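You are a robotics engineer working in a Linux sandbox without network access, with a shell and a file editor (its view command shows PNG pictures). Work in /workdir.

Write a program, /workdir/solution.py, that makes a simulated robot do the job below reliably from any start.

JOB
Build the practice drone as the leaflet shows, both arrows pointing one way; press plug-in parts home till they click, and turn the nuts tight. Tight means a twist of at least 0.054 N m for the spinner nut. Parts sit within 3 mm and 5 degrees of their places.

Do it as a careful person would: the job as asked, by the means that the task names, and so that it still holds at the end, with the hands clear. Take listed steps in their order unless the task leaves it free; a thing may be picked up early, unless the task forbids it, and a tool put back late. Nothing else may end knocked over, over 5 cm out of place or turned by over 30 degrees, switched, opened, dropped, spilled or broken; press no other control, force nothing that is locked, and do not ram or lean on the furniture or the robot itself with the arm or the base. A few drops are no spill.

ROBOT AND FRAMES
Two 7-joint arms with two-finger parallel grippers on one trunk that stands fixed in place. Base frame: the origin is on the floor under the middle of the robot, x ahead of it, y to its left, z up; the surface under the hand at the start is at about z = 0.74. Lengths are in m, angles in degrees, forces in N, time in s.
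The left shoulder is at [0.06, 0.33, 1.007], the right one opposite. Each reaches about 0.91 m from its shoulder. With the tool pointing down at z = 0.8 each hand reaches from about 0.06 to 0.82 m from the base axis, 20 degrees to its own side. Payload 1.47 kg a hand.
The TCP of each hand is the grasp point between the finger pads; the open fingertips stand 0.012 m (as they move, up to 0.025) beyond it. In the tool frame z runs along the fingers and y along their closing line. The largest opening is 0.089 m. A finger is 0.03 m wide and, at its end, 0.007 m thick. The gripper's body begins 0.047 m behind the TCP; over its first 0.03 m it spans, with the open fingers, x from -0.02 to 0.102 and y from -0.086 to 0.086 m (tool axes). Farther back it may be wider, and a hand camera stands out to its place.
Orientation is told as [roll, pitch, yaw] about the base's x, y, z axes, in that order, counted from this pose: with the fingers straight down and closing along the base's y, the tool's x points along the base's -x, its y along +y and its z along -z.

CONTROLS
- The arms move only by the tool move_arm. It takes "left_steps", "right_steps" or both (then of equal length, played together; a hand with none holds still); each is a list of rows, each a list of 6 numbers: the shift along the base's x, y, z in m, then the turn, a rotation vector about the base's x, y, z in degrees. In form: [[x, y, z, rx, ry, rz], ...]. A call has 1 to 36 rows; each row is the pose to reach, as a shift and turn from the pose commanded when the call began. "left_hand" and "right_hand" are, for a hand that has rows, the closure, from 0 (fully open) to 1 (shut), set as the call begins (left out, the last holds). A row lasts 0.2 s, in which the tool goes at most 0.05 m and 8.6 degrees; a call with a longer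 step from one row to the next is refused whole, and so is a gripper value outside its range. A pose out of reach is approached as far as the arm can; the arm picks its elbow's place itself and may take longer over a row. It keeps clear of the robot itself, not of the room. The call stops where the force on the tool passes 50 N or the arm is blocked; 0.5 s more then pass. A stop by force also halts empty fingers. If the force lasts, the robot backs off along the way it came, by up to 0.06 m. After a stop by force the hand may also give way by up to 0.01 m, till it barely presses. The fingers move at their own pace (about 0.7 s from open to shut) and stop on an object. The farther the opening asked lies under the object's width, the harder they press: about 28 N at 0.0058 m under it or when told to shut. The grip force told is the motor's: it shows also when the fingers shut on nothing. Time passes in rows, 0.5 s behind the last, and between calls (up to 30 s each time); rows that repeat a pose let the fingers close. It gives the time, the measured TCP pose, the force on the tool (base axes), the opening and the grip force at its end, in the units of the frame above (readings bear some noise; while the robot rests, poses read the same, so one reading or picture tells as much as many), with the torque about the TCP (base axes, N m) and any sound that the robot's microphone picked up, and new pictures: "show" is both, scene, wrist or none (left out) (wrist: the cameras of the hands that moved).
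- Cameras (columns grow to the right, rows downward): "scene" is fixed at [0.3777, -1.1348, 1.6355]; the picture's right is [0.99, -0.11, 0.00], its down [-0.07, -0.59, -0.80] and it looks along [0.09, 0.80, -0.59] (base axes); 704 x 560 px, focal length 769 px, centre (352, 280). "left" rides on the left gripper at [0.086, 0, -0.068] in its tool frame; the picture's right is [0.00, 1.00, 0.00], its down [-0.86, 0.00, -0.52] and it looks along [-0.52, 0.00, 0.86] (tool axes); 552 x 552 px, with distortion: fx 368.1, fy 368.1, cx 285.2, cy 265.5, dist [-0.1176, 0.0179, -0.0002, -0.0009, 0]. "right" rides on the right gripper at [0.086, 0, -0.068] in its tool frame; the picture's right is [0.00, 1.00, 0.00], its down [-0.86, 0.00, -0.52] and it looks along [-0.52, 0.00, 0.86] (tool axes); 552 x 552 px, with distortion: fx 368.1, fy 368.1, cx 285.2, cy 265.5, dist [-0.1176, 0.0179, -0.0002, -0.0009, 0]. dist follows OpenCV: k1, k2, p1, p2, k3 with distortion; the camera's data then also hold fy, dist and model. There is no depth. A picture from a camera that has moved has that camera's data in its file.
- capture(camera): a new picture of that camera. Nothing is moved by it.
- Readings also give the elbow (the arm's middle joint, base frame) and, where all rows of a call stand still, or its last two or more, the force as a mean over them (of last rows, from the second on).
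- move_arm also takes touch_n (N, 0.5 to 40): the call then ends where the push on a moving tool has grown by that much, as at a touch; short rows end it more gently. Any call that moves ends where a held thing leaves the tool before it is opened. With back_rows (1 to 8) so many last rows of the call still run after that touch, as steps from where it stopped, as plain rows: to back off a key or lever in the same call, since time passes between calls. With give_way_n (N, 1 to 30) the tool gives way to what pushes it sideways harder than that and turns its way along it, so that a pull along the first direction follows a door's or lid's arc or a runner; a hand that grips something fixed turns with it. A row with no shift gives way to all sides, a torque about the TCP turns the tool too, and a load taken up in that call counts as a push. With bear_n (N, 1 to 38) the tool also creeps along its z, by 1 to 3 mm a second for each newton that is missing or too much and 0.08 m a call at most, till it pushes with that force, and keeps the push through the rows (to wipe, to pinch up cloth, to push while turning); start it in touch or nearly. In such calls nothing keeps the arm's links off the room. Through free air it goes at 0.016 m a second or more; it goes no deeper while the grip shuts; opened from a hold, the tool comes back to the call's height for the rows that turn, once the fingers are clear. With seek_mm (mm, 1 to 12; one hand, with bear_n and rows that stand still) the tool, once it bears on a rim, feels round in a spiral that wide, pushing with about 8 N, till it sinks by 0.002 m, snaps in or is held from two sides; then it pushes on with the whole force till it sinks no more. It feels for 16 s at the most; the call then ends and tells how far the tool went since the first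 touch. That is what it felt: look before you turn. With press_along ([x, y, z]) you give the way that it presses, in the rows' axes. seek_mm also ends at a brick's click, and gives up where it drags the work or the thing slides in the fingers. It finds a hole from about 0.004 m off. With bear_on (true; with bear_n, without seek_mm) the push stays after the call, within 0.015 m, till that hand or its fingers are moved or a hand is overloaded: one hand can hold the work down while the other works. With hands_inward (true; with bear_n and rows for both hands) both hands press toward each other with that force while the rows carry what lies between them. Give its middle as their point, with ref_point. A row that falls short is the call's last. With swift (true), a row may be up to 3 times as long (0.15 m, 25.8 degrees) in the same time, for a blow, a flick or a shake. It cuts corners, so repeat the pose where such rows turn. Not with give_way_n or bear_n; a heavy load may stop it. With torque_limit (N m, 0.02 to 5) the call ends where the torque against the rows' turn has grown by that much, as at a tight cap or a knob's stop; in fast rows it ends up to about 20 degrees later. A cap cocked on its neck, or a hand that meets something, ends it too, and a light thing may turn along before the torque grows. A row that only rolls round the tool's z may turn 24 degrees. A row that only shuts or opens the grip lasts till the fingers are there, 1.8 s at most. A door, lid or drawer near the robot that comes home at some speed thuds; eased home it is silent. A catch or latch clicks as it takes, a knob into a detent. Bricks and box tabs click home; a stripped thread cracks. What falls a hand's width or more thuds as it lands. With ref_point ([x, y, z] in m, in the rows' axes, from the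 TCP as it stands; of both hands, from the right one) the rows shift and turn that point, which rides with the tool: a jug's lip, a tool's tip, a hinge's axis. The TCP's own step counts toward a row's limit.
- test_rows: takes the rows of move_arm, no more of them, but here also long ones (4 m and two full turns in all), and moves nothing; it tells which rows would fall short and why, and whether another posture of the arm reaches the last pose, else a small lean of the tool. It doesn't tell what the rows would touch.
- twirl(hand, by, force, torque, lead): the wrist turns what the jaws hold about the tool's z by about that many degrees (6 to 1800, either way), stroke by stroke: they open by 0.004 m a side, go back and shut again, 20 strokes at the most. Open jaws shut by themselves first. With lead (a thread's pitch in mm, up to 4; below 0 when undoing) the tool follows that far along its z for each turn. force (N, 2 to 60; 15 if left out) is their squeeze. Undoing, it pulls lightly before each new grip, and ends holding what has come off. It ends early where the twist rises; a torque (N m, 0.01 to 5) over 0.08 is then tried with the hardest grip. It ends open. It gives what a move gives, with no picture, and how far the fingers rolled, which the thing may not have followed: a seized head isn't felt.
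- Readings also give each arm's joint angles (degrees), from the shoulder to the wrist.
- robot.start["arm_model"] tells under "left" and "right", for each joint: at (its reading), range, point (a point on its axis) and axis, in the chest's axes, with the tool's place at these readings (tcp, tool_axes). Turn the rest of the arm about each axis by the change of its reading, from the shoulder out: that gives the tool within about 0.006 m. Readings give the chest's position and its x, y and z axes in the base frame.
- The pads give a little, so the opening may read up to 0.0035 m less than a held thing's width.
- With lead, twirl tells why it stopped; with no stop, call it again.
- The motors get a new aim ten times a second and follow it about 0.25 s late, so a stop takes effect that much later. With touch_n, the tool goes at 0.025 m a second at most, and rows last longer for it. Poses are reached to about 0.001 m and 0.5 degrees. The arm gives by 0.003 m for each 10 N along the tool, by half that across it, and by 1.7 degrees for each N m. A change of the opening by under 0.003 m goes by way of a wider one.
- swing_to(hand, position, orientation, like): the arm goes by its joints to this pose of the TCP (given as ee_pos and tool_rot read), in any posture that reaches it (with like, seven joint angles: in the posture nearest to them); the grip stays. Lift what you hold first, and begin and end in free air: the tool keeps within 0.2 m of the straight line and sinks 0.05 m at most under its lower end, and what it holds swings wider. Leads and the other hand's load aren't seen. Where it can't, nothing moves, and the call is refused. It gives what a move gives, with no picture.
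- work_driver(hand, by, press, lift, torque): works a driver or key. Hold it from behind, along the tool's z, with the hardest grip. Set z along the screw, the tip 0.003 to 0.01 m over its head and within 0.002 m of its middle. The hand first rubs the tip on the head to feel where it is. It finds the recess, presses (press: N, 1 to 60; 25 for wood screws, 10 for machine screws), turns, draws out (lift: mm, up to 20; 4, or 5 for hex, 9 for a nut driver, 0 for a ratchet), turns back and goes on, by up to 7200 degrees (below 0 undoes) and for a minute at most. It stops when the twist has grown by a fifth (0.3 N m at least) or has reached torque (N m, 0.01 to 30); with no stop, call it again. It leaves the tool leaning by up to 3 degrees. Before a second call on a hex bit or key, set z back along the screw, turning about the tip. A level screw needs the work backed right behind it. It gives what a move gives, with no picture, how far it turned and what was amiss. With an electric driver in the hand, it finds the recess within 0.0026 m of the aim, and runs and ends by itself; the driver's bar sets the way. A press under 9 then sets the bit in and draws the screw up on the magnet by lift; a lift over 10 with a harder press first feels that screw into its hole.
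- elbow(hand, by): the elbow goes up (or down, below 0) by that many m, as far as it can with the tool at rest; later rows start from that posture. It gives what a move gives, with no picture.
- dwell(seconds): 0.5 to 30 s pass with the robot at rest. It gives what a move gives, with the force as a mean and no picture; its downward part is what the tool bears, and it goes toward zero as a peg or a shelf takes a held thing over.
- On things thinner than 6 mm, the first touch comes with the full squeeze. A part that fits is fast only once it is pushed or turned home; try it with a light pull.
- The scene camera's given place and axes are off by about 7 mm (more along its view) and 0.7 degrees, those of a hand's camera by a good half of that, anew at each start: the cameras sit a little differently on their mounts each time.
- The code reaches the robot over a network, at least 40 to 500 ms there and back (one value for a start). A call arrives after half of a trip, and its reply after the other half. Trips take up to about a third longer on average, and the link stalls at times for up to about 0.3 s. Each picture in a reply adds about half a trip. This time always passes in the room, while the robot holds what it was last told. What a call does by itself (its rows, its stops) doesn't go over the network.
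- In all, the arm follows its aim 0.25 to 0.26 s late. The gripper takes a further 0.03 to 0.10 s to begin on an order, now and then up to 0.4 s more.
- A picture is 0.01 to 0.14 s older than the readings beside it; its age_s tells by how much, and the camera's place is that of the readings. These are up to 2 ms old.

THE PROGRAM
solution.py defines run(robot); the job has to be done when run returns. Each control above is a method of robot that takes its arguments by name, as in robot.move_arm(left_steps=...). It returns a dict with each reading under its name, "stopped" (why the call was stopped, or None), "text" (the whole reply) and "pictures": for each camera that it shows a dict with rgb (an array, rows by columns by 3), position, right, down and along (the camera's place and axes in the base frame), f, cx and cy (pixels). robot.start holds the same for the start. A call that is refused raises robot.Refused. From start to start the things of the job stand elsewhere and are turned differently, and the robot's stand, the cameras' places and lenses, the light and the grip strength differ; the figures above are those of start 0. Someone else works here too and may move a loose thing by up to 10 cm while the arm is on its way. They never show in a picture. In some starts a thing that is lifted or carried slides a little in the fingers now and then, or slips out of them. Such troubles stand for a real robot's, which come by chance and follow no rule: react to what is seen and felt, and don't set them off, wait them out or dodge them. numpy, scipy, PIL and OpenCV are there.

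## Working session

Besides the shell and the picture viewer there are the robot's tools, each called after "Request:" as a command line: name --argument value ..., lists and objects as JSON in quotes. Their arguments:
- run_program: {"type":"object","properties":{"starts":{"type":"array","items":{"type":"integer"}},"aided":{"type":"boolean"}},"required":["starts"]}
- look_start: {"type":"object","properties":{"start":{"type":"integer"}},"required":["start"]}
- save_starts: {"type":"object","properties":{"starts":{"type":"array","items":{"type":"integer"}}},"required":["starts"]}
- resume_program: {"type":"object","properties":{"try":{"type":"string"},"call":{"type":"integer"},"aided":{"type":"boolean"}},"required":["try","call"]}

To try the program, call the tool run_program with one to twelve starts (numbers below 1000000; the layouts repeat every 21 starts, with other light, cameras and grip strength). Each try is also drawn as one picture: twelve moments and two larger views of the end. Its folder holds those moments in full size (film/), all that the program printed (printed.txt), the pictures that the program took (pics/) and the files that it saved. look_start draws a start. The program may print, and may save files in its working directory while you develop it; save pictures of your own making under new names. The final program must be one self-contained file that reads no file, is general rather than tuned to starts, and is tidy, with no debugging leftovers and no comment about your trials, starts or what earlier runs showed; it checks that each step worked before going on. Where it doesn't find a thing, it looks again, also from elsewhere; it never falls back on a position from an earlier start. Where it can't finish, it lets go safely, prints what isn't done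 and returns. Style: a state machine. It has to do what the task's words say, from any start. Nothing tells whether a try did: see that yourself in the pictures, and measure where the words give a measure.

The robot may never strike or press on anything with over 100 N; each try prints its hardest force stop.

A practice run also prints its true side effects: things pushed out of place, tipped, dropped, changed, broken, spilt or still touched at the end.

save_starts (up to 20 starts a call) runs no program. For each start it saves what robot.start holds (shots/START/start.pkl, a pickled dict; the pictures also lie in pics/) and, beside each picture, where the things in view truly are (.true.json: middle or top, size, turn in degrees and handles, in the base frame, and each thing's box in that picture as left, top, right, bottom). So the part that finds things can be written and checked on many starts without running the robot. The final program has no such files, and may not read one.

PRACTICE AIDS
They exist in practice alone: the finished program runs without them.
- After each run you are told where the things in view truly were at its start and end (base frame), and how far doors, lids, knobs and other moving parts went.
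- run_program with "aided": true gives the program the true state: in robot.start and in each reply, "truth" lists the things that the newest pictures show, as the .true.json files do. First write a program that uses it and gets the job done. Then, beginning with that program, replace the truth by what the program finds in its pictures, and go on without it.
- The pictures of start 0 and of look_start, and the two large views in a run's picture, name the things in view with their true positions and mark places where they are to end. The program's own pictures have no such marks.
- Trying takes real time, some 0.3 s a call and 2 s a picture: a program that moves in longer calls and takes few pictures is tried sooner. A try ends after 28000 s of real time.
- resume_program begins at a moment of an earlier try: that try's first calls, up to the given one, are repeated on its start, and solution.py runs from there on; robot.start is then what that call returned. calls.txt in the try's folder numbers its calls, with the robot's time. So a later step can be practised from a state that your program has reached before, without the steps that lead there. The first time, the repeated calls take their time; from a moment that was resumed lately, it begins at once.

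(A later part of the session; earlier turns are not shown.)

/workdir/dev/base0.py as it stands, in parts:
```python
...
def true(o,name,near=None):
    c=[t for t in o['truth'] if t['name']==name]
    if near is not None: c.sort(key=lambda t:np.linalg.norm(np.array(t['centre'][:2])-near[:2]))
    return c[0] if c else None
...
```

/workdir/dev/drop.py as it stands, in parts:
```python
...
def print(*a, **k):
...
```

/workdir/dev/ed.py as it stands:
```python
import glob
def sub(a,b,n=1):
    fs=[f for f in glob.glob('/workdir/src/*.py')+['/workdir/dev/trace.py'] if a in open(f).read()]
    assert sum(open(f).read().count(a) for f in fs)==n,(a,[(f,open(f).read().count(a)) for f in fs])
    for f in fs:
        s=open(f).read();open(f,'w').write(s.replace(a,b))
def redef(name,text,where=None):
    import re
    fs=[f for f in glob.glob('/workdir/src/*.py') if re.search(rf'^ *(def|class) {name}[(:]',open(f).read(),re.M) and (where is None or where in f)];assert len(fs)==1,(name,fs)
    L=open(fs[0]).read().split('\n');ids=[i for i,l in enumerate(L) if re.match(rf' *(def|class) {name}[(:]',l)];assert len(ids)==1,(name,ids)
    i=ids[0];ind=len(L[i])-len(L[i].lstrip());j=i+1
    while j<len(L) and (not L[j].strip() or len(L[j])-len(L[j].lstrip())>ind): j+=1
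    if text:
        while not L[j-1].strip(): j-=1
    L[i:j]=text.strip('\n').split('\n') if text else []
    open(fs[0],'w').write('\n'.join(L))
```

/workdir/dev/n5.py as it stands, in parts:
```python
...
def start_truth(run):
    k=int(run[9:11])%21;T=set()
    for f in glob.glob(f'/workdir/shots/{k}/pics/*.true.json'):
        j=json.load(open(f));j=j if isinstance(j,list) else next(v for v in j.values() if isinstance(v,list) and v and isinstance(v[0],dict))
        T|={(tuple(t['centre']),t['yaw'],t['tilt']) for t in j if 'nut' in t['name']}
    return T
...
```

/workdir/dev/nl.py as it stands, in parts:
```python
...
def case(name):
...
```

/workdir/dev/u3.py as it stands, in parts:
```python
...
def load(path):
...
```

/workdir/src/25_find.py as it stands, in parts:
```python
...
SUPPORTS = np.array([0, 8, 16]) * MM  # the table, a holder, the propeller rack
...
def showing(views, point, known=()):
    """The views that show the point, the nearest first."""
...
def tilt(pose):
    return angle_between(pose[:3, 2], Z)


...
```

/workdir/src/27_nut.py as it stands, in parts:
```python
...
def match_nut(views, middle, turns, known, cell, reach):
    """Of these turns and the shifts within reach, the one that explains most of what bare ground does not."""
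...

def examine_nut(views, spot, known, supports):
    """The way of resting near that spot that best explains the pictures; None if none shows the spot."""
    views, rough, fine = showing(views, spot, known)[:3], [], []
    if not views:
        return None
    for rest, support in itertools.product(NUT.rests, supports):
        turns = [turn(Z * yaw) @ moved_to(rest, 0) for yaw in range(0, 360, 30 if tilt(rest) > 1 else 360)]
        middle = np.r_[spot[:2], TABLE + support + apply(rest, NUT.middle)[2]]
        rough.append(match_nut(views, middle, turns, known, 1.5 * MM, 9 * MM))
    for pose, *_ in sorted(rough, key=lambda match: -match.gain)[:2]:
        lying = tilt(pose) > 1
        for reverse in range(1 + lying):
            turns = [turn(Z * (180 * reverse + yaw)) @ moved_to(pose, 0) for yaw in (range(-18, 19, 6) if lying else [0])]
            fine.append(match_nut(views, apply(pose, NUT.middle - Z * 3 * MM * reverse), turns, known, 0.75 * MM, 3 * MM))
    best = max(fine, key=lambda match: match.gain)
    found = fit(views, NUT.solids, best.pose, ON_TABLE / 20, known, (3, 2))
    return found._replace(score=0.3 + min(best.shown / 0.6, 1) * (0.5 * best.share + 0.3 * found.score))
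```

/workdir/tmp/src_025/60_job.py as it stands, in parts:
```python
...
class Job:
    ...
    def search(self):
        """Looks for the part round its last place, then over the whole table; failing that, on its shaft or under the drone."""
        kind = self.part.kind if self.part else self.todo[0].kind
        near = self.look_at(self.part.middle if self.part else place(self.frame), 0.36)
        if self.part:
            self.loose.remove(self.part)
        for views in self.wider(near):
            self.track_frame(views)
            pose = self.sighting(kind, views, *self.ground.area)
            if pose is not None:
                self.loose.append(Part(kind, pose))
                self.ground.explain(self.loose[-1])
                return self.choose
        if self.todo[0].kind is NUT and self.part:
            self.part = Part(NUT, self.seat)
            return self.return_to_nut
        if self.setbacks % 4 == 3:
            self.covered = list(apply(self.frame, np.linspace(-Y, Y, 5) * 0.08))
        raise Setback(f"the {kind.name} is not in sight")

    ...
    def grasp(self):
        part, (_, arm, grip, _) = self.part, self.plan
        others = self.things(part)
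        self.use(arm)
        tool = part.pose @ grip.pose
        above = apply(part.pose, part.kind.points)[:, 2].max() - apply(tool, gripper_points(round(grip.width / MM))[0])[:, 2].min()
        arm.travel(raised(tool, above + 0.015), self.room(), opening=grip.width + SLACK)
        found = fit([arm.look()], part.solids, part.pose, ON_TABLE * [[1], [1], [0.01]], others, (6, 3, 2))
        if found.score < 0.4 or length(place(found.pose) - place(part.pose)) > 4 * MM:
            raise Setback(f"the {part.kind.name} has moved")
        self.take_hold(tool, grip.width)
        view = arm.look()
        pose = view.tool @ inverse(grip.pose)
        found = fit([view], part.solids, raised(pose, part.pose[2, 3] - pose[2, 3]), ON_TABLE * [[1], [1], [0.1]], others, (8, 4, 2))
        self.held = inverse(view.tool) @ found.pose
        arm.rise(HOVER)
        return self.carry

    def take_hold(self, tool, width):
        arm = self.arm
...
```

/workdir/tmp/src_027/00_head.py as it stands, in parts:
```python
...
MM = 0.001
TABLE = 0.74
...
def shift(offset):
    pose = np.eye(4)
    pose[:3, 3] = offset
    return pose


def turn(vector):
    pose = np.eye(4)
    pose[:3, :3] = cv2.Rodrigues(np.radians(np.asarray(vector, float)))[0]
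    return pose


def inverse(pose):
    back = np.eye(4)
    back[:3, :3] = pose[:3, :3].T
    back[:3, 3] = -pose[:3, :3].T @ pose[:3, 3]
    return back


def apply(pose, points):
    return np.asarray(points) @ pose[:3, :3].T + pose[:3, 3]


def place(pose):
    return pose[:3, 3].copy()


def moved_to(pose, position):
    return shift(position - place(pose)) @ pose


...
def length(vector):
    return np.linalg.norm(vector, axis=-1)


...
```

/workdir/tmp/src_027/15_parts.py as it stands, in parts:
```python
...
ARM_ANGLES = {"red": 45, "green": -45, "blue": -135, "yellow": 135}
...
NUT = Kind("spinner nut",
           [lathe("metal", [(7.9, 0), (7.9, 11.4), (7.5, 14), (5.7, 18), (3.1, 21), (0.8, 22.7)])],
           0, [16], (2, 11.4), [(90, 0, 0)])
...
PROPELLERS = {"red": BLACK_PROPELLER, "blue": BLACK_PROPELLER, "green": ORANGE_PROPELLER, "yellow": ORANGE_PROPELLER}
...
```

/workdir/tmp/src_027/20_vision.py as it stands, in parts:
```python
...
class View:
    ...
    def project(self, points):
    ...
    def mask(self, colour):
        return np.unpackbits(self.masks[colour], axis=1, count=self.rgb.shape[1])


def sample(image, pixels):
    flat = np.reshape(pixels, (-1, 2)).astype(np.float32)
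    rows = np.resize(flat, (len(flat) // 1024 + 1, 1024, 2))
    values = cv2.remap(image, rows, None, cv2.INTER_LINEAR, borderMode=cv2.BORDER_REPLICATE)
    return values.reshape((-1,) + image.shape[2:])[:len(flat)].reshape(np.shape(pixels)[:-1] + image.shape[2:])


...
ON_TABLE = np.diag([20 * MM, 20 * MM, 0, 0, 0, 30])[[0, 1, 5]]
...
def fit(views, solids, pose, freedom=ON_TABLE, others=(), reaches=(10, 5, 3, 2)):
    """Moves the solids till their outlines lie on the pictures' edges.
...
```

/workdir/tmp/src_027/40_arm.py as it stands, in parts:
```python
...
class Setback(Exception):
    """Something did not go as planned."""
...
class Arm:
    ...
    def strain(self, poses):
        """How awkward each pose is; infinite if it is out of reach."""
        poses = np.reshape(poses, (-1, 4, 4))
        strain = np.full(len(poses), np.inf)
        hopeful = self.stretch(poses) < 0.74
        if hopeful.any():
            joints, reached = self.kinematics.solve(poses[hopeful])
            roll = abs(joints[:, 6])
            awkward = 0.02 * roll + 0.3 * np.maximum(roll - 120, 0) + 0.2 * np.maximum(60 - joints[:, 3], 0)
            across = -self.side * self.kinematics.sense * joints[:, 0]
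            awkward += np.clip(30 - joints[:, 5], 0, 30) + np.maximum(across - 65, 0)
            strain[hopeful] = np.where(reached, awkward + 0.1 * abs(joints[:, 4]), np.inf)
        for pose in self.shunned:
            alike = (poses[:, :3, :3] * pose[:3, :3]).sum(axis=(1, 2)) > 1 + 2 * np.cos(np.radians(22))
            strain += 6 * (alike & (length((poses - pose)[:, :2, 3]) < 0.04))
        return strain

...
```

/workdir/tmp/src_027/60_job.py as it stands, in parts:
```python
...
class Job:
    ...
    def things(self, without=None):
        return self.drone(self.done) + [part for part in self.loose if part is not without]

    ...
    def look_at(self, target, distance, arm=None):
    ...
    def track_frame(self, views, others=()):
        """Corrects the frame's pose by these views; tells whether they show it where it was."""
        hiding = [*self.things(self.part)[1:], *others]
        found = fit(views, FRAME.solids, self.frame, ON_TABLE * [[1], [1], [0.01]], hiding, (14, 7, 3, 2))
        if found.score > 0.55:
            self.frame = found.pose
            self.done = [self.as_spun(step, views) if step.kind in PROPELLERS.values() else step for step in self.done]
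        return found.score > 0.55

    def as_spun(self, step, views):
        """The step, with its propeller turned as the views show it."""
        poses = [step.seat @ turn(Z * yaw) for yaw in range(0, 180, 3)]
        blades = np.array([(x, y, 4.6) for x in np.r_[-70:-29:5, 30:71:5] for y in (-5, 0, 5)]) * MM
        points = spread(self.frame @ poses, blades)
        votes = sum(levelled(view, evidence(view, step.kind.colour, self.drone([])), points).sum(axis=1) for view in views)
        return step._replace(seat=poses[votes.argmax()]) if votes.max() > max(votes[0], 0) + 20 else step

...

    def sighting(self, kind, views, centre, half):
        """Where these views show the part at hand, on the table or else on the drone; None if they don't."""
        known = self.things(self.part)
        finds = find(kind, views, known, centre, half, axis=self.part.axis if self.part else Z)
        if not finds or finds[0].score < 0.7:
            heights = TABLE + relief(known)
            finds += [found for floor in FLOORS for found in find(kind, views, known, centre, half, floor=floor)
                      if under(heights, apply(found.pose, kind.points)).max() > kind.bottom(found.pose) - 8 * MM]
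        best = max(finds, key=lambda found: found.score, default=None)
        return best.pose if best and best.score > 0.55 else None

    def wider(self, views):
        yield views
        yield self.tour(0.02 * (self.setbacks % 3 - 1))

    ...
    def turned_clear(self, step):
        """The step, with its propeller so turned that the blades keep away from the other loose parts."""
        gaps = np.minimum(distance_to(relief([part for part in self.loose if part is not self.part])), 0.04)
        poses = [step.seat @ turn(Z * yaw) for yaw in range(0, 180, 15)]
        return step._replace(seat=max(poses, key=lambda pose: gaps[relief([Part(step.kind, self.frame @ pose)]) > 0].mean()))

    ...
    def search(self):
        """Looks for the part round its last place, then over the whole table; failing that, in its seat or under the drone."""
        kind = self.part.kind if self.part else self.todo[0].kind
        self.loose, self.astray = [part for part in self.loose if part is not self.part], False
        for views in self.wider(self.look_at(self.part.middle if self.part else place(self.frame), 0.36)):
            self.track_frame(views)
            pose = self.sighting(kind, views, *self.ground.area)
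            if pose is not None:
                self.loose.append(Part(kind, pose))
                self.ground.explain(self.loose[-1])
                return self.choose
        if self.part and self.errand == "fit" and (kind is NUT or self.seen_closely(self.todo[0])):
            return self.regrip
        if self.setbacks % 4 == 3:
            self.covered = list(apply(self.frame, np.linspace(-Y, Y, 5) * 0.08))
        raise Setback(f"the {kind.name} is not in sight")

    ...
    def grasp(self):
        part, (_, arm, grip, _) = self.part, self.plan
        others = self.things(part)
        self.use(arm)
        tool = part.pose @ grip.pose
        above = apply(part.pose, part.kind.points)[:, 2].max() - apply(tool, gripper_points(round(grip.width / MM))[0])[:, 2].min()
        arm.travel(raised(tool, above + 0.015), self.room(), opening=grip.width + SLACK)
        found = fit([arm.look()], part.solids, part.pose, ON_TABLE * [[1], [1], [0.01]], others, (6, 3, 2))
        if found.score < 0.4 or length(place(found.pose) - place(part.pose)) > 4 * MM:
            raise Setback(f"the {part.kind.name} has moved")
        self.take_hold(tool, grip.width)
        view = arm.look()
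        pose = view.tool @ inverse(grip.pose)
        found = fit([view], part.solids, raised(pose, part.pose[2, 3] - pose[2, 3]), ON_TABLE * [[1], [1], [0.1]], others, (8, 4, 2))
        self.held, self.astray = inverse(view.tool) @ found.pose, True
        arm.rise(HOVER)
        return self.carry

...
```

View /workdir/tmp/p.png

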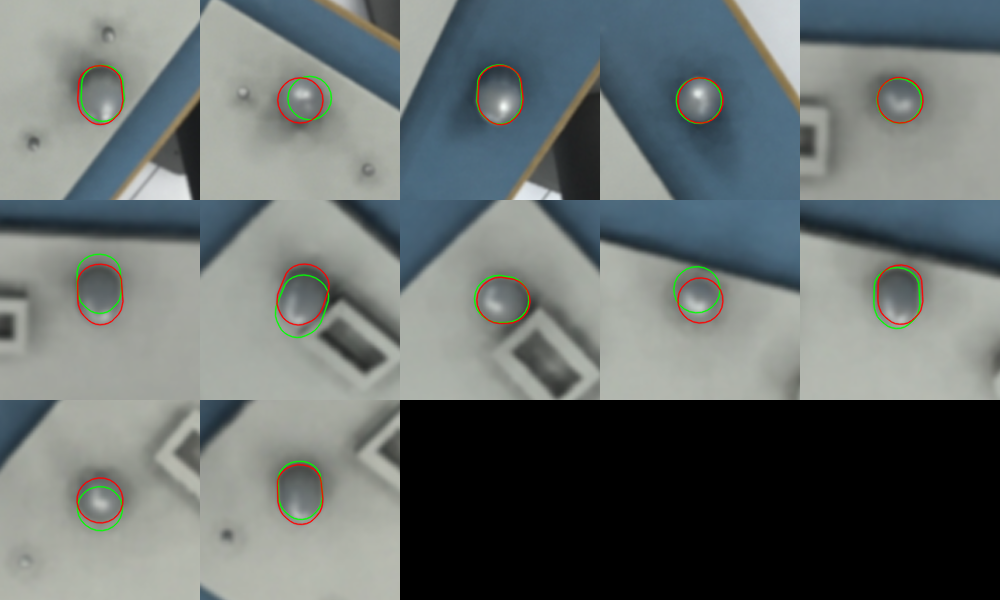

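```bash
cd /workdir/dev; cat > n16.py <<'EOF'
from n5 import *
R=pickle.load(open('../tmp/nf0.pkl','rb'))+pickle.load(open('../tmp/nf1.pkl','rb'));part=int(sys.argv[1]);out=[];mid=lambda p:apply(p,NUT.middle)
LY={'027_start48_0496':(.7250,-.1415),'027_start48_0520':(.7355,-.2472),'027_start48_0548':(.7245,-.2528),'027_start48_0828':(.8022,-.4703),'027_start48_0947':(.5707,-.2751),'027_start48_0990':(.4098,-.1924)}
C=sorted([r for k,r in enumerate(R) if r[3]<9.5 and r[4]>.5 and (mid(r[2])[2]>.754 or tilt(r[2])>1 or r[3]>3 or k%7==0 or r[4]<.7) and '48_0577' not in r[0]],key=lambda r:r[0])
for r in C[part::2]:
    n=r[0];job,views,tr=case(n)
    known=[p for p in job.things() if p.kind is not NUT] if 'survey' in n else job.things(job.part)
    T=[t[0] for t in tr]+[(*v,.748) for v in LY.values() if '027_start48' in n]+([] if tr else [t[0] for t in start_truth(n)])
    spot=mid(r[2]);t=np.array(min(T,key=lambda t:length(spot-t)));V=showing(views,spot,known)[:3];H=[]
    for rest, support in itertools.product(NUT.rests, SUPPORTS):
        turns = [turn(Z * yaw) @ moved_to(rest, 0) for yaw in range(0, 360, 30 if tilt(rest) > 1 else 360)]
        ro=match_nut(V, np.r_[spot[:2], TABLE + support + apply(rest, NUT.middle)[2]], turns, known, 1.5 * MM, 9 * MM);pose=ro.pose;lying = tilt(pose) > 1
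        for reverse in range(1 + lying):
            turns = [turn(Z * (180 * reverse + yaw)) @ moved_to(pose, 0) for yaw in (range(-18, 19, 6) if lying else [0])]
            m=match_nut(V, apply(pose, NUT.middle - Z * 3 * MM * reverse), turns, known, 0.75 * MM, 3 * MM)
            f=fit(V, NUT.solids, m.pose, ON_TABLE / 20, known, (3, 2))
            H.append((support/MM,lying,ro.gain,m.gain,m.share,f.score,length(mid(f.pose)-t)/MM))
    ring=np.r_[spot[:2],TABLE]+15*MM*COMPASS
    out.append((n,t,max(sample(v.mask('table'),v.project(ring)).mean() for v in V),np.array(H,float)))
pickle.dump(out,open(f'../tmp/nh{part}.pkl','wb'))
EOF
export OMP_NUM_THREADS=1 OPENBLAS_NUM_THREADS=1; time (python n16.py 0 & python n16.py 1; wait)
cat > n17.py <<'EOF'
import pickle,numpy as np
D=pickle.load(open('../tmp/nh0.pkl','rb'))+pickle.load(open('../tmp/nh1.pkl','rb'))
sup=np.array([H[H[:,6].argmin(),0] for n,t,b,H in D]);B=np.array([d[2] for d in D])
print(len(D),'bare|table',np.sort(B[sup==0])[:6].round(2),'bare|holder',np.sort(B[sup==8])[-6:].round(2),(sup==8).sum())
for wg,ws,we,wp in (1,0,0,0),(0,1,0,0),(1,0,1,0),(1,0,2,0),(1,1,1,0),(1,0,0,.3),(1,0,.5,.3),(1,0,1,.2),(1,0,1,.3),(1,1,.5,.3),(1,1,1,.3),(0,1,.5,.2),(1,0,.3,.4):
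    bad=[];M=[];M0=[]
    for n,t,b,H in D:
        k=wg*H[:,3]/H[:,3].max()+ws*H[:,4]+we*H[:,5]+wp*(H[:,0]==8*(b<.6));ok=H[:,6]<max(2.5,H[:,6].min()+.3)
        M.append(k[ok].max()-k[~ok].max())
        if M[-1]<0: bad.append(n[9:20])
    print(wg,ws,we,wp,len(bad),np.sort(M)[:7].round(2),bad[:4])
EOF
python n17.py
```

```text
133 bare|table [0.75 0.81 0.83 0.83 0.83 0.86] bare|holder [0.11 0.14 0.14 0.25 0.25 0.28] 57
1 0 0 0 7 [-0.33 -0.24 -0.11 -0.08 -0.07 -0.06 -0.03] ['22_0706_ins', '33_0946_sea', '50_0496_ins', '54_0631_ins']
0 1 0 0 2 [-0.03 -0.02  0.01  0.03  0.03  0.04  0.05] ['22_0706_ins', '48_0819_sea']
1 0 1 0 5 [-0.18 -0.13 -0.05 -0.04 -0.02  0.06  0.07] ['26_0641_sea', '22_0706_ins', '33_0946_sea', '48_0819_sea']
1 0 2 0 5 [-0.13 -0.13 -0.12 -0.05 -0.02  0.05  0.06] ['26_0613_sea', '26_0641_sea', '33_0946_sea', '48_0819_sea']
1 1 1 0 3 [-0.18 -0.16 -0.07  0.03  0.03  0.12  0.17] ['22_0706_ins', '33_0946_sea', '48_0819_sea']
1 0 0 0.3 2 [-0.11 -0.03  0.06  0.06  0.07  0.07  0.08] ['22_0706_ins', '48_0983_sea']
1 0 0.5 0.3 1 [-0.06  0.07  0.07  0.09  0.12  0.13  0.14] ['48_0983_sea']
1 0 1 0.2 1 [-0.02  0.02  0.07  0.07  0.15  0.15  0.16] ['48_0983_sea']
1 0 1 0.3 1 [-0.02  0.07  0.12  0.15  0.16  0.16  0.16] ['48_0983_sea']
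1 1 0.5 0.3 1 [-0.01  0.04  0.1   0.12  0.2   0.21  0.24] ['48_0983_sea']
1 1 1 0.3 0 [0.03 0.12 0.12 0.14 0.23 0.24 0.26] []
0 1 0.5 0.2 0 [0.05 0.09 0.1  0.11 0.12 0.12 0.13] []
1 0 0.3 0.4 1 [-0.08  0.07  0.1   0.11  0.13  0.13  0.14] ['48_0983_sea']
real	2m48.463s
user	5m32.706s
sys	0m0.461s
```

```bash
cd /workdir/dev; cat > n18.py <<'EOF'
from n5 import *
D=sorted(pickle.load(open('../tmp/nh0.pkl','rb'))+pickle.load(open('../tmp/nh1.pkl','rb')),key=lambda d:d[0]);G={0:[],8:[]};L=[];rk=[]
for n,t,b,H in D:
    job,views,tr=case(n);v=showing(views,t)[0];s=H[H[:,6].argmin(),0]
    c=np.median(sample(v.image,v.project(np.r_[t[:2],TABLE+8*MM]+16*MM*COMPASS))@[0,1,-1]);G[int(s)].append(c)
    k=H[:,2]*np.where(H[:,0]==8*(b<.6),1.4,1);rk.append(len(set(k[k>k[H[:,6].argmin()]])))
    if 'survey' in n:
        for f in glob.glob(f'/workdir/shots/{int(n[9:11])%21}/pics/*scene*.true.json'):
            j=json.load(open(f));j=j if isinstance(j,list) else next(v for v in j.values() if isinstance(v,list) and v and isinstance(v[0],dict))
            for x in j:
                if 'leaflet' in x['name']:
                    p=np.array(x['centre']);L+=[np.median(sample(v.image,v.project(p+30*MM*COMPASS))@[0,1,-1]) for v in showing(views,p)[:2]]
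for k in G: print(k,np.percentile(G[k],[0,5,50,95,100]).round(1))
print(len(L),L and np.percentile(L,[0,5,50,95,100]).round(1),np.bincount(rk))
EOF
python n18.py
```

```text
0 [-18.9 -18.2 -16.5 -14.9 -13.9]
8 [3.5 3.9 6.5 8.5 9. ]
0 [] [132   1]
```

```bash
cd /workdir/dev; python - <<'EOF'
from ed import *
redef('examine_nut','''
def examine_nut(views, spot, known, supports):
    """The way of resting near that spot that best explains the pictures; None if none shows the spot."""
    views, rough, trials = showing(views, spot, known)[:3], [], []
    if not views:
        return None
    _, green, blue = sample(views[0].image, views[0].project(spot + 16 * MM * COMPASS)).T
    likeliest = supports[1 if np.median(green - blue) > 1 else 0]  # only the holders are greenish
    for rest, support in itertools.product(NUT.rests, supports):
        turns = [turn(Z * yaw) @ moved_to(rest, 0) for yaw in range(0, 360, 30 if tilt(rest) > 1 else 360)]
        middle = np.r_[spot[:2], TABLE + support + apply(rest, NUT.middle)[2]]
        match = match_nut(views, middle, turns, known, 1.5 * MM, 9 * MM)
        rough.append((match.gain * (1.4 if support == likeliest else 1), support, match.pose))
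    for _, support, pose in sorted(rough, key=lambda guess: -guess[0])[:2]:
        lying = tilt(pose) > 1
        for reverse in range(1 + lying):
            turns = [turn(Z * (180 * reverse + yaw)) @ moved_to(pose, 0) for yaw in (range(-18, 19, 6) if lying else [0])]
            match = match_nut(views, apply(pose, NUT.middle - Z * 3 * MM * reverse), turns, known, 0.75 * MM, 3 * MM)
            found = fit(views, NUT.solids, match.pose, ON_TABLE / 20, known, (3, 2))
            score = 0.3 + min(match.shown / 0.6, 1) * (0.5 * match.share + 0.3 * found.score)
            trials.append((score + 0.1 * (support == likeliest), found._replace(score=score)))
    return max(trials, key=lambda trial: trial[0])[1]
''')
# 1: blades across the arm
sub('''        poses = [step.seat @ turn(Z * yaw) for yaw in range(0, 180, 15)]
''','''        poses = [shift(place(step.seat)) @ turn(Z * (ARM_ANGLES[step.arm] + yaw)) for yaw in (0, 15, -15, 30, -30, 45, -45)]
''')
EOF
grep -n "ARM_ANGLES\b" ../src/00_head.py ../src/1*.py | head; sed -n 111,122p ../src/15_parts.py; sed -n '/^def viewpoints/,/^def [a-u]/p' ../src/50_plan.py
```

```text
../src/15_parts.py:67:ARM_ANGLES = {"red": 45, "green": -45, "blue": -135, "yellow": 135}
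../src/15_parts.py:68:SOCKETS = {colour: apply(turn(Z * angle), Y * 150) for colour, angle in ARM_ANGLES.items()}
../src/15_parts.py:77:    for colour, angle in ARM_ANGLES.items():
../src/15_parts.py:106:MOTORS = {colour: motor(colour) for colour in ARM_ANGLES}
../src/15_parts.py:109:ROTORS = {colour: rotor(colour) for colour in ARM_ANGLES}
SWEEP = [lathe("black", [(86, 0), (86, 8)])]  # the space that a spinning propeller takes

Step = namedtuple("Step", "kind seat arm")  # seat: the part's place on the frame; arm: that arm's colour
LEAFLET = [Step(CONTROLLER, shift(np.array([0, 47, 31]) * MM), None),
           Step(CANOPY, shift(np.array([0, 47, 30]) * MM), None),
           Step(BATTERY, shift(np.array([0, -30, 30]) * MM), None),
           *[Step(MOTORS[c], shift((SOCKETS[c] + Z * 31) * MM), c) for c in MOTORS],
           Step(MAST, shift(np.array([0, -86, 31]) * MM), None),
           *[Step(PROPELLERS[c], shift((SOCKETS[c] + Z * 60.5) * MM), c) for c in PROPELLERS],
           *[Step(NUT, shift((SOCKETS[c] + Z * 69.5) * MM), c) for c in MOTORS]]


def viewpoints(arm, target, distance, room, things):
    """Two poses from which the camera sees the target: from above, and well to one side of that."""
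    poses = np.array([aimed_at(target, distance * farther, arm.azimuth(target) + heading, lean)
                      for farther in (1, 1.3, 1.7) for heading in range(-120, 121, 30) for lean in (0, 31, 55)])
    eyes = (poses @ MOUNT)[:, :3, 3]
    costs = arm.strain(poses) + 100 * length(eyes - target)
    costs[room.intrusion(poses, OPEN) > -0.02] = np.inf
    for thing in things:
        start = apply(inverse(thing.pose), target)
        for solid in thing.solids:
            costs += 20 * solid.hides(start, apply(inverse(thing.pose), eyes))
    first = (costs + 0.3 * angle_between(eyes - target, Z)).argmin()
    second = (costs + np.maximum(30 - angle_between(eyes - target, eyes[first] - target), 0)).argmin()
    return poses[[first, second]] if costs[first] < np.inf else []
```

```bash
cd /workdir/dev; python - <<'EOF'
from ed import *
sub('''        if found.score > 0.55:
            self.frame = found.pose
            self.done = [self.as_spun(step, views) if step.kind in PROPELLERS.values() else step for step in self.done]
        return found.score > 0.55
''','''        if found.score < (0.4 if length(place(found.pose) - place(self.frame)) < 2 * MM else 0.55):
            return False
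        self.frame = found.pose
        self.done = [self.as_spun(step, views) if step.kind in PROPELLERS.values() else step for step in self.done]
        return True
''')
sub("strain += 6 * (alike","strain += 10 * (alike")
sub('''        self.held, self.astray = inverse(view.tool) @ found.pose, True
''','''        held = inverse(view.tool) @ found.pose
        if found.score < 0.45 and abs(place(held) - place(inverse(grip.pose)))[1] > 2 * MM:
            raise Setback(f"the {part.kind.name} does not sit in the fingers as planned")
        self.held, self.astray = held, True
''')
sub('''    def sighting(self, kind, views, centre, half):''','''    def sighting(self, kind, views, centre, half, least=0.55):''')
sub("return best.pose if best and best.score > 0.55 else None","return best.pose if best and best.score > least else None")
sub('''        for views in self.wider(self.look_at(self.part.middle if self.part else place(self.frame), 0.36)):
            self.track_frame(views)
            pose = self.sighting(kind, views, *self.ground.area)
''','''        near = self.look_at(self.part.middle if self.part else place(self.frame), 0.36)
        for views in self.wider(near):
            self.track_frame(views)
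            wary = views is near and self.setbacks % 3 == 2  # a faint find must not keep the search from going wider
            pose = self.sighting(kind, views, *self.ground.area, 0.72 if wary else 0.55)
''')
EOF
grep -n "sighting\|track_frame\|found" trace.py | head; cd ..; python dev/names.py; python dev/x3.py 2>&1 | tail -0; cat dev/x3.py | head -30
```

```text
unused globals {'run', 'motor', 'rotor'}
import re,glob,collections,numpy as np,pickle,zlib
S=collections.defaultdict(list)
for f in sorted(glob.glob('/workdir/runs/02[3-9]_*/trace.txt')):
    d=f[:-9];states=sorted(glob.glob(d+'state_*'));fr={int(s[-8:-4]):pickle.loads(zlib.decompress(open(s,'rb').read()))['frame'] for s in states}
    st=None
    for l in open(f):
        m=re.match(r'(\w+) \[(.*)\]',l)
        if m: st,kind=m[1],m[2].split()[-1] if m[2] else ''
        m=re.match(r"  (\d+) .*?\[ *([-\d.]+) +([-\d.]+) +([-\d.]+) *\] y([-\d.]+)",l)
        if m: n=int(m[1]);p=np.array([float(m[2]),float(m[3])])/1e3;yaw=float(m[5])
        m=re.search(r'fit/track_frame ([\d.]+) n(\d+) d\[([^]]*)\]',l)
        if m and st=='line_up':
            F=fr[max(k for k in fr if k<=n)];v=p-F[:2,3];rel=abs((yaw-np.degrees(np.arctan2(v[1],v[0]))+180)%360-180)
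            S[kind,int((rel+22)//45*45) if kind in('propeller','nut','motor') else 0].append((float(m[1]),int(m[2]),np.linalg.norm([float(x) for x in m[3].split()])))
for k in sorted(S):
    a=np.array(S[k]);print(k,len(a),'score',np.sort(a[:,0])[:4],np.median(a[:,0]).round(2),'n',np.sort(a[:,1])[:3],np.median(a[:,1]),'d',np.sort(a[:,2])[-3:].round(1))
```

```bash
cd /workdir; grep -oH "fit/track_frame 0\.[0-4][0-9]* n[0-9]* d\[[^]]*\]\|fit/track_frame 0\.5[0-4] n[0-9]* d\[[^]]*\]" runs/02[3-7]_*/trace.txt | sed 's/runs.//; s/.trace.txt:fit.track_frame//' | head -40; cat dev/build.sh; cat dev/trace.py | head -70
```

```text
023_start27 0.53 n213 d[-2.8  3.4  0. ]
026_start29 0.00 n0 d[0. 0. 0.]
027_start45 0.53 n76 d[ 1. -0.  0.]
027_start45 0.51 n73 d[0.2 0.6 0. ]
027_start45 0.47 n68 d[0.7 0.6 0. ]
027_start48 0.00 n0 d[0. 0. 0.]
#!/bin/bash
# build.sh [stop_after] [state file]
cd /workdir; cat src/*.py dev/trace.py > solution.py
echo "_STOP_AFTER = ${1:-99}" >> solution.py
if [ -n "$2" ]; then echo "_RESUME = '$(base64 -w0 $2)'" >> solution.py; else echo "_RESUME = None" >> solution.py; fi
python -m py_compile solution.py


# ================================================================ development tracing
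import time as _time, pickle as _pickle, sys as _sys, base64 as _b64, zlib as _zlib, traceback as _tb
_LOG = open("trace.txt", "w"); _N = [0, 0]; _T0 = _time.time(); _JOB = []
np.set_printoptions(suppress=True, linewidth=200)
def _log(*a): print(*a, file=_LOG, flush=True)
_print = print
def print(*a, **k):
    if "file" in k or not str(a[0]).startswith("Fitted"): _print(*a, **k)
    if "file" not in k: _print("##", *a, file=_LOG, flush=True)
def _p(pose): return f"{((place(pose) - Z * TABLE) / MM).round(1)} y{bearing(pose[:3, 0]):.1f} t{min(tilt(pose), 180 - tilt(pose)):.1f}"
_call = Arm.call
def _traced_call(self, control, **k):
    n = len(self.sounds); _N[0] += 1
    try: r = _call(self, control, **k)
    except Setback as e:
        _N[0] -= 1; _log(f"  REFUSED {control} {e}"); raise
    o = self.reply; rows = k.get(self.hand + "_steps")
    opts = {a.replace(self.hand + "_", ""): (round(b, 2) if isinstance(b, float) else b) for a, b in k.items() if not isinstance(b, list) and a != "hand"}
    extra = {a: b for a, b in o.items() if a not in ("stopped", "text", "time_s", "pictures", "truth") and not a.startswith(("left", "right", "chest", "stopped", "heard"))}
    if control == "move_arm" and len(rows) == 5 and not np.any(rows): extra["mean"] = self.read("mean force").tolist()
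    _log(f"  {_N[0]} {o['time_s']} {self.hand[0]} {control[:5]}{len(rows) if rows else ''} {opts or ''} {_p(self.pose)} F{self.read('contact_force')} w{self.opening / MM:.1f} J={self.read('joint angles')[2:].round().astype(int)}", self.sounds[n:] or "", (r or "").split("; the commanded")[0].split("hand): ")[-1], extra or "")
    if o.get("pictures"):
        pic = dict(o["pictures"][self.hand]); pic["rgb"] = cv2.imencode(".jpg", pic["rgb"], [cv2.IMWRITE_JPEG_QUALITY, 98, cv2.IMWRITE_JPEG_SAMPLING_FACTOR, cv2.IMWRITE_JPEG_SAMPLING_FACTOR_444])[1]
        _pickle.dump(dict(n=_N[0], pic=pic, hand=self.hand, opening=self.opening, truth=o.get("truth"), state=_state(_JOB[0], False)), _VIEWS); _VIEWS.flush()
    return r
_VIEWS = open("views.pkl", "wb")
Arm.call = _traced_call
_fit = fit
def fit(views, solids, pose, *a, **k):
    r = _fit(views, solids, pose, *a, **k); who = _sys._getframe(1).f_code.co_name
    if who != "examine":
        s = step_between(pose, r.pose); _log(f"     fit/{who} {r.score:.2f} n{r.count} d{(s[:3] / MM).round(1)}{s[3:].round(1)}")
    return r
_find = find
def find(kind, *a, **k):
    r = _find(kind, *a, **k); _log(f"     find {kind.name}:", [f"{f.score:.2f} {_p(f.pose)}" for f in r]); return r
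_NAMES = {k.name: k for k in KINDS}
def _state(job, full=True):
    d = dict(frame=job.frame, done=[(s.kind.name, s.seat, s.arm) for s in job.done], todo=[(s.kind.name, s.seat, s.arm) for s in job.todo],
             loose=[(p.kind.name, p.pose) for p in job.loose], part=job.loose.index(job.part) if job.part in job.loose else None, held=job.held,
             arm=job.arms.index(job.arm), arms=[(a.lens.error, a.lens.gain, a.aim, None) for a in job.arms], n=_N[0])
    if full: d.update(ground=job.ground and job.ground.__dict__, start={k: job.arms[0].robot.start[k] for k in ("arm_model", "chest position")})
    return d
def _restore(job, d):
    job.frame, job.held = d["frame"], d["held"]
    job.done, job.todo = ([Step(_NAMES[n], s, a) for n, s, a in d[key]] for key in ("done", "todo"))
    job.loose = [Part(_NAMES[n], p) for n, p in d["loose"]]; job.arm = job.arms[d["arm"]]; _N[0] = d["n"]
    job.part = None if d["part"] is None else job.loose[d["part"]]
    for a, v in zip(job.arms, d["arms"]): a.lens.error, a.lens.gain, a.aim, a.bias = v
    if d.get("ground"): job.ground = Ground.__new__(Ground); job.ground.__dict__.update(d["ground"])
def _wrap(name):
    f = getattr(Job, name)
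    def g(self, *a, **k):
        if name == "choose":
            open(f"state_{_N[0]:04d}.pkz", "wb").write(_zlib.compress(_pickle.dumps(_state(self))))
            if len(self.done) >= _STOP_AFTER: return None
        t = _time.process_time()
        if name != "make_plan": _log(f"{name} [{self.part.kind.name if self.part else ''}] real {_time.time() - _T0:.0f}")
        r = f(self, *a, **k)
        if name == "make_plan":
            _log(f"     plan {self.errand} direct={self.direct}", r and f"{r.arm.hand} cost {r.cost:.0f} lean {r.grip.lean} w{r.grip.width / MM:.0f} from {_p(self.part.pose)} to {_p(r.goal)}", f"{_time.process_time() - t:.1f}s")
        return r
    setattr(Job, name, g)
for _name in "survey choose slide_frame search make_room make_plan inspect grasp carry set_down line_up insert set_nut regrip press_home tighten press_motor check recover put_back final_check".split():
    if hasattr(Job, _name): _wrap(_name)
def run(robot):
    if _RESUME:
        d = _pickle.loads(_zlib.decompress(_b64.b64decode(_RESUME)))
```

```bash
cd /workdir; sed -i 's/if who != "examine":/if not who.startswith("examine"):/' dev/trace.py; cat dev/drop.py; timeout 500 python dev/dry.py 26 2>&1 | tail -22 | cut -c1-170
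```

```text
# ---- deliberate drops (development only)
_RNG = [None]; _DROPPED = set(); _ARMED = [False]
_follow = Arm.follow
def _dropping_follow(self, poses, **k):
    if _ARMED[0] and length((place(poses[-1]) - place(poses[0]))[:2]) > .05:
        _ARMED[0] = False; job = _JOB[0]; _DROPPED.add(title(job.todo[0]))
        far = np.array([length((place(p) - place(poses[-1]))[:2]) for p in poses])
        i = int(np.argmin(abs(far - _RNG[0].uniform(0, min(far[0], .22)))))
        i = max(i, 1); _follow(self, poses[:i]); _follow(self, poses[i:i + 1] * 2, opening=self.opening + 8 * MM)
        self.stay(3, opening=0); self.look()
        _log("## DROP", title(job.todo[0]), _p(self.pose))
        print("D", job.part.kind.name, end=": "); _PEND[0] = True
        return "dropped"
    return _follow(self, poses, **k)
Arm.follow = _dropping_follow
_PEND = [False]
_carry = Job.carry
def _carry2(self):
    _RNG[0] = _RNG[0] or np.random.default_rng(int(self.frame[0, 3] * 1e7))
    _ARMED[0] = self.direct and title(self.todo[0]) not in _DROPPED and self.part.kind not in ROTORS.values() and _RNG[0].random() < (_P_DROP if len(self.done) > 7 or len(self.done) < 2 else .15)
    try: return _carry(self)
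    finally: _ARMED[0] = False
Job.carry = _carry2
def print(*a, **k):
    if "file" in k: return _print(*a, **k)
    _print("##", *a, file=_LOG, flush=True); t = str(a[0])
    if t.startswith("Fitted"):
        if _PEND[0]: _print("ok")
        _PEND[0] = False
    elif t.startswith("Trying"):
        if "dropped" not in t: _print(t.split()[-1][:6], end=" ")
    else: _print(*a, **k)
def _abandon(self, reason, real=Job.abandon):
    step = self.todo[0] if self.todo else None
    _print("FAIL", _N[0]); _log("## FAIL", reason); _PEND[0] = False
    if step is None or _N[0] > 1500: return
    self.held = None; self.arm.stay(3, opening=OPEN); self.arm.park()
    self.todo = [s for s in self.todo[1:] if not (step.arm and s.arm == step.arm)]; self.setbacks = self.relays = 0; self.covered = []
    self.survey = lambda: self.choose; self.run()
Job.abandon = _abandon
MOST_SETBACKS = 7
_final = Job.final_check
def _final2(self):
    nuts = [s for s in self.done if s.kind is NUT]
    if nuts and "rotor" not in _DROPPED:
        _DROPPED.add("rotor"); step = nuts[_RNG[0].integers(len(nuts))]; seat = self.frame @ step.seat
        room = Room(self.ground, self.drone([s for s in self.done if s is not step]))
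        _, arm, grip, goal = plan_fitting(self.arms, Part(NUT, seat), seat, room); self.use(arm)
        arm.travel(raised(goal @ grip.pose, CLEAR), self.room(), opening=.028); arm.look(); self.take_hold(raised(goal @ grip.pose, .002), .016)
        arm.rise(.012); out = apply(turn(Z * _RNG[0].uniform(-90, 90)), unit((place(seat) - place(self.frame)) * [1, 1, 0]))
        with contextlib.suppress(Setback): arm.move(shift(out * .022) @ arm.aim)
        arm.stay(3, opening=.05); arm.rise(.08); arm.park(); print("D rotor", step.arm, end=": "); _PEND[0] = True
    return _final(self)
Job.final_check = _final2
_let_go = Job.let_go
def _let_go2(self, width):
    if _sys._getframe(1).f_code.co_name == "press_home" and self.part.kind not in PROPELLERS.values() and _RNG[0].random() < .15:
        self.arm.move(raised(self.arm.pose, .0015)); self.arm.stay(2); print("TUG", self.part.kind.name, self.sounds, end=": "); _PEND[0] = True
    return _let_go(self, width)
Job.let_go = _let_go2
== 26 frame [0.6  0.15]: fcon:l ccan:r bbat:r20(c29) SLIDE[-90. -15.]-10(left) rmot:l snut:ASIDE-l[ 0.55 -0.1 ]t0 gmot:l bmot:r ymot:l amas:l bpro:l bpro:l opro:l opro:l 
```

```bash
cd /workdir; dev/build.sh; df -h . | tail -1; du -sh runs
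```

```text
/dev/vda        252G  8.9G   73G  11% /
7.1G	runs
```

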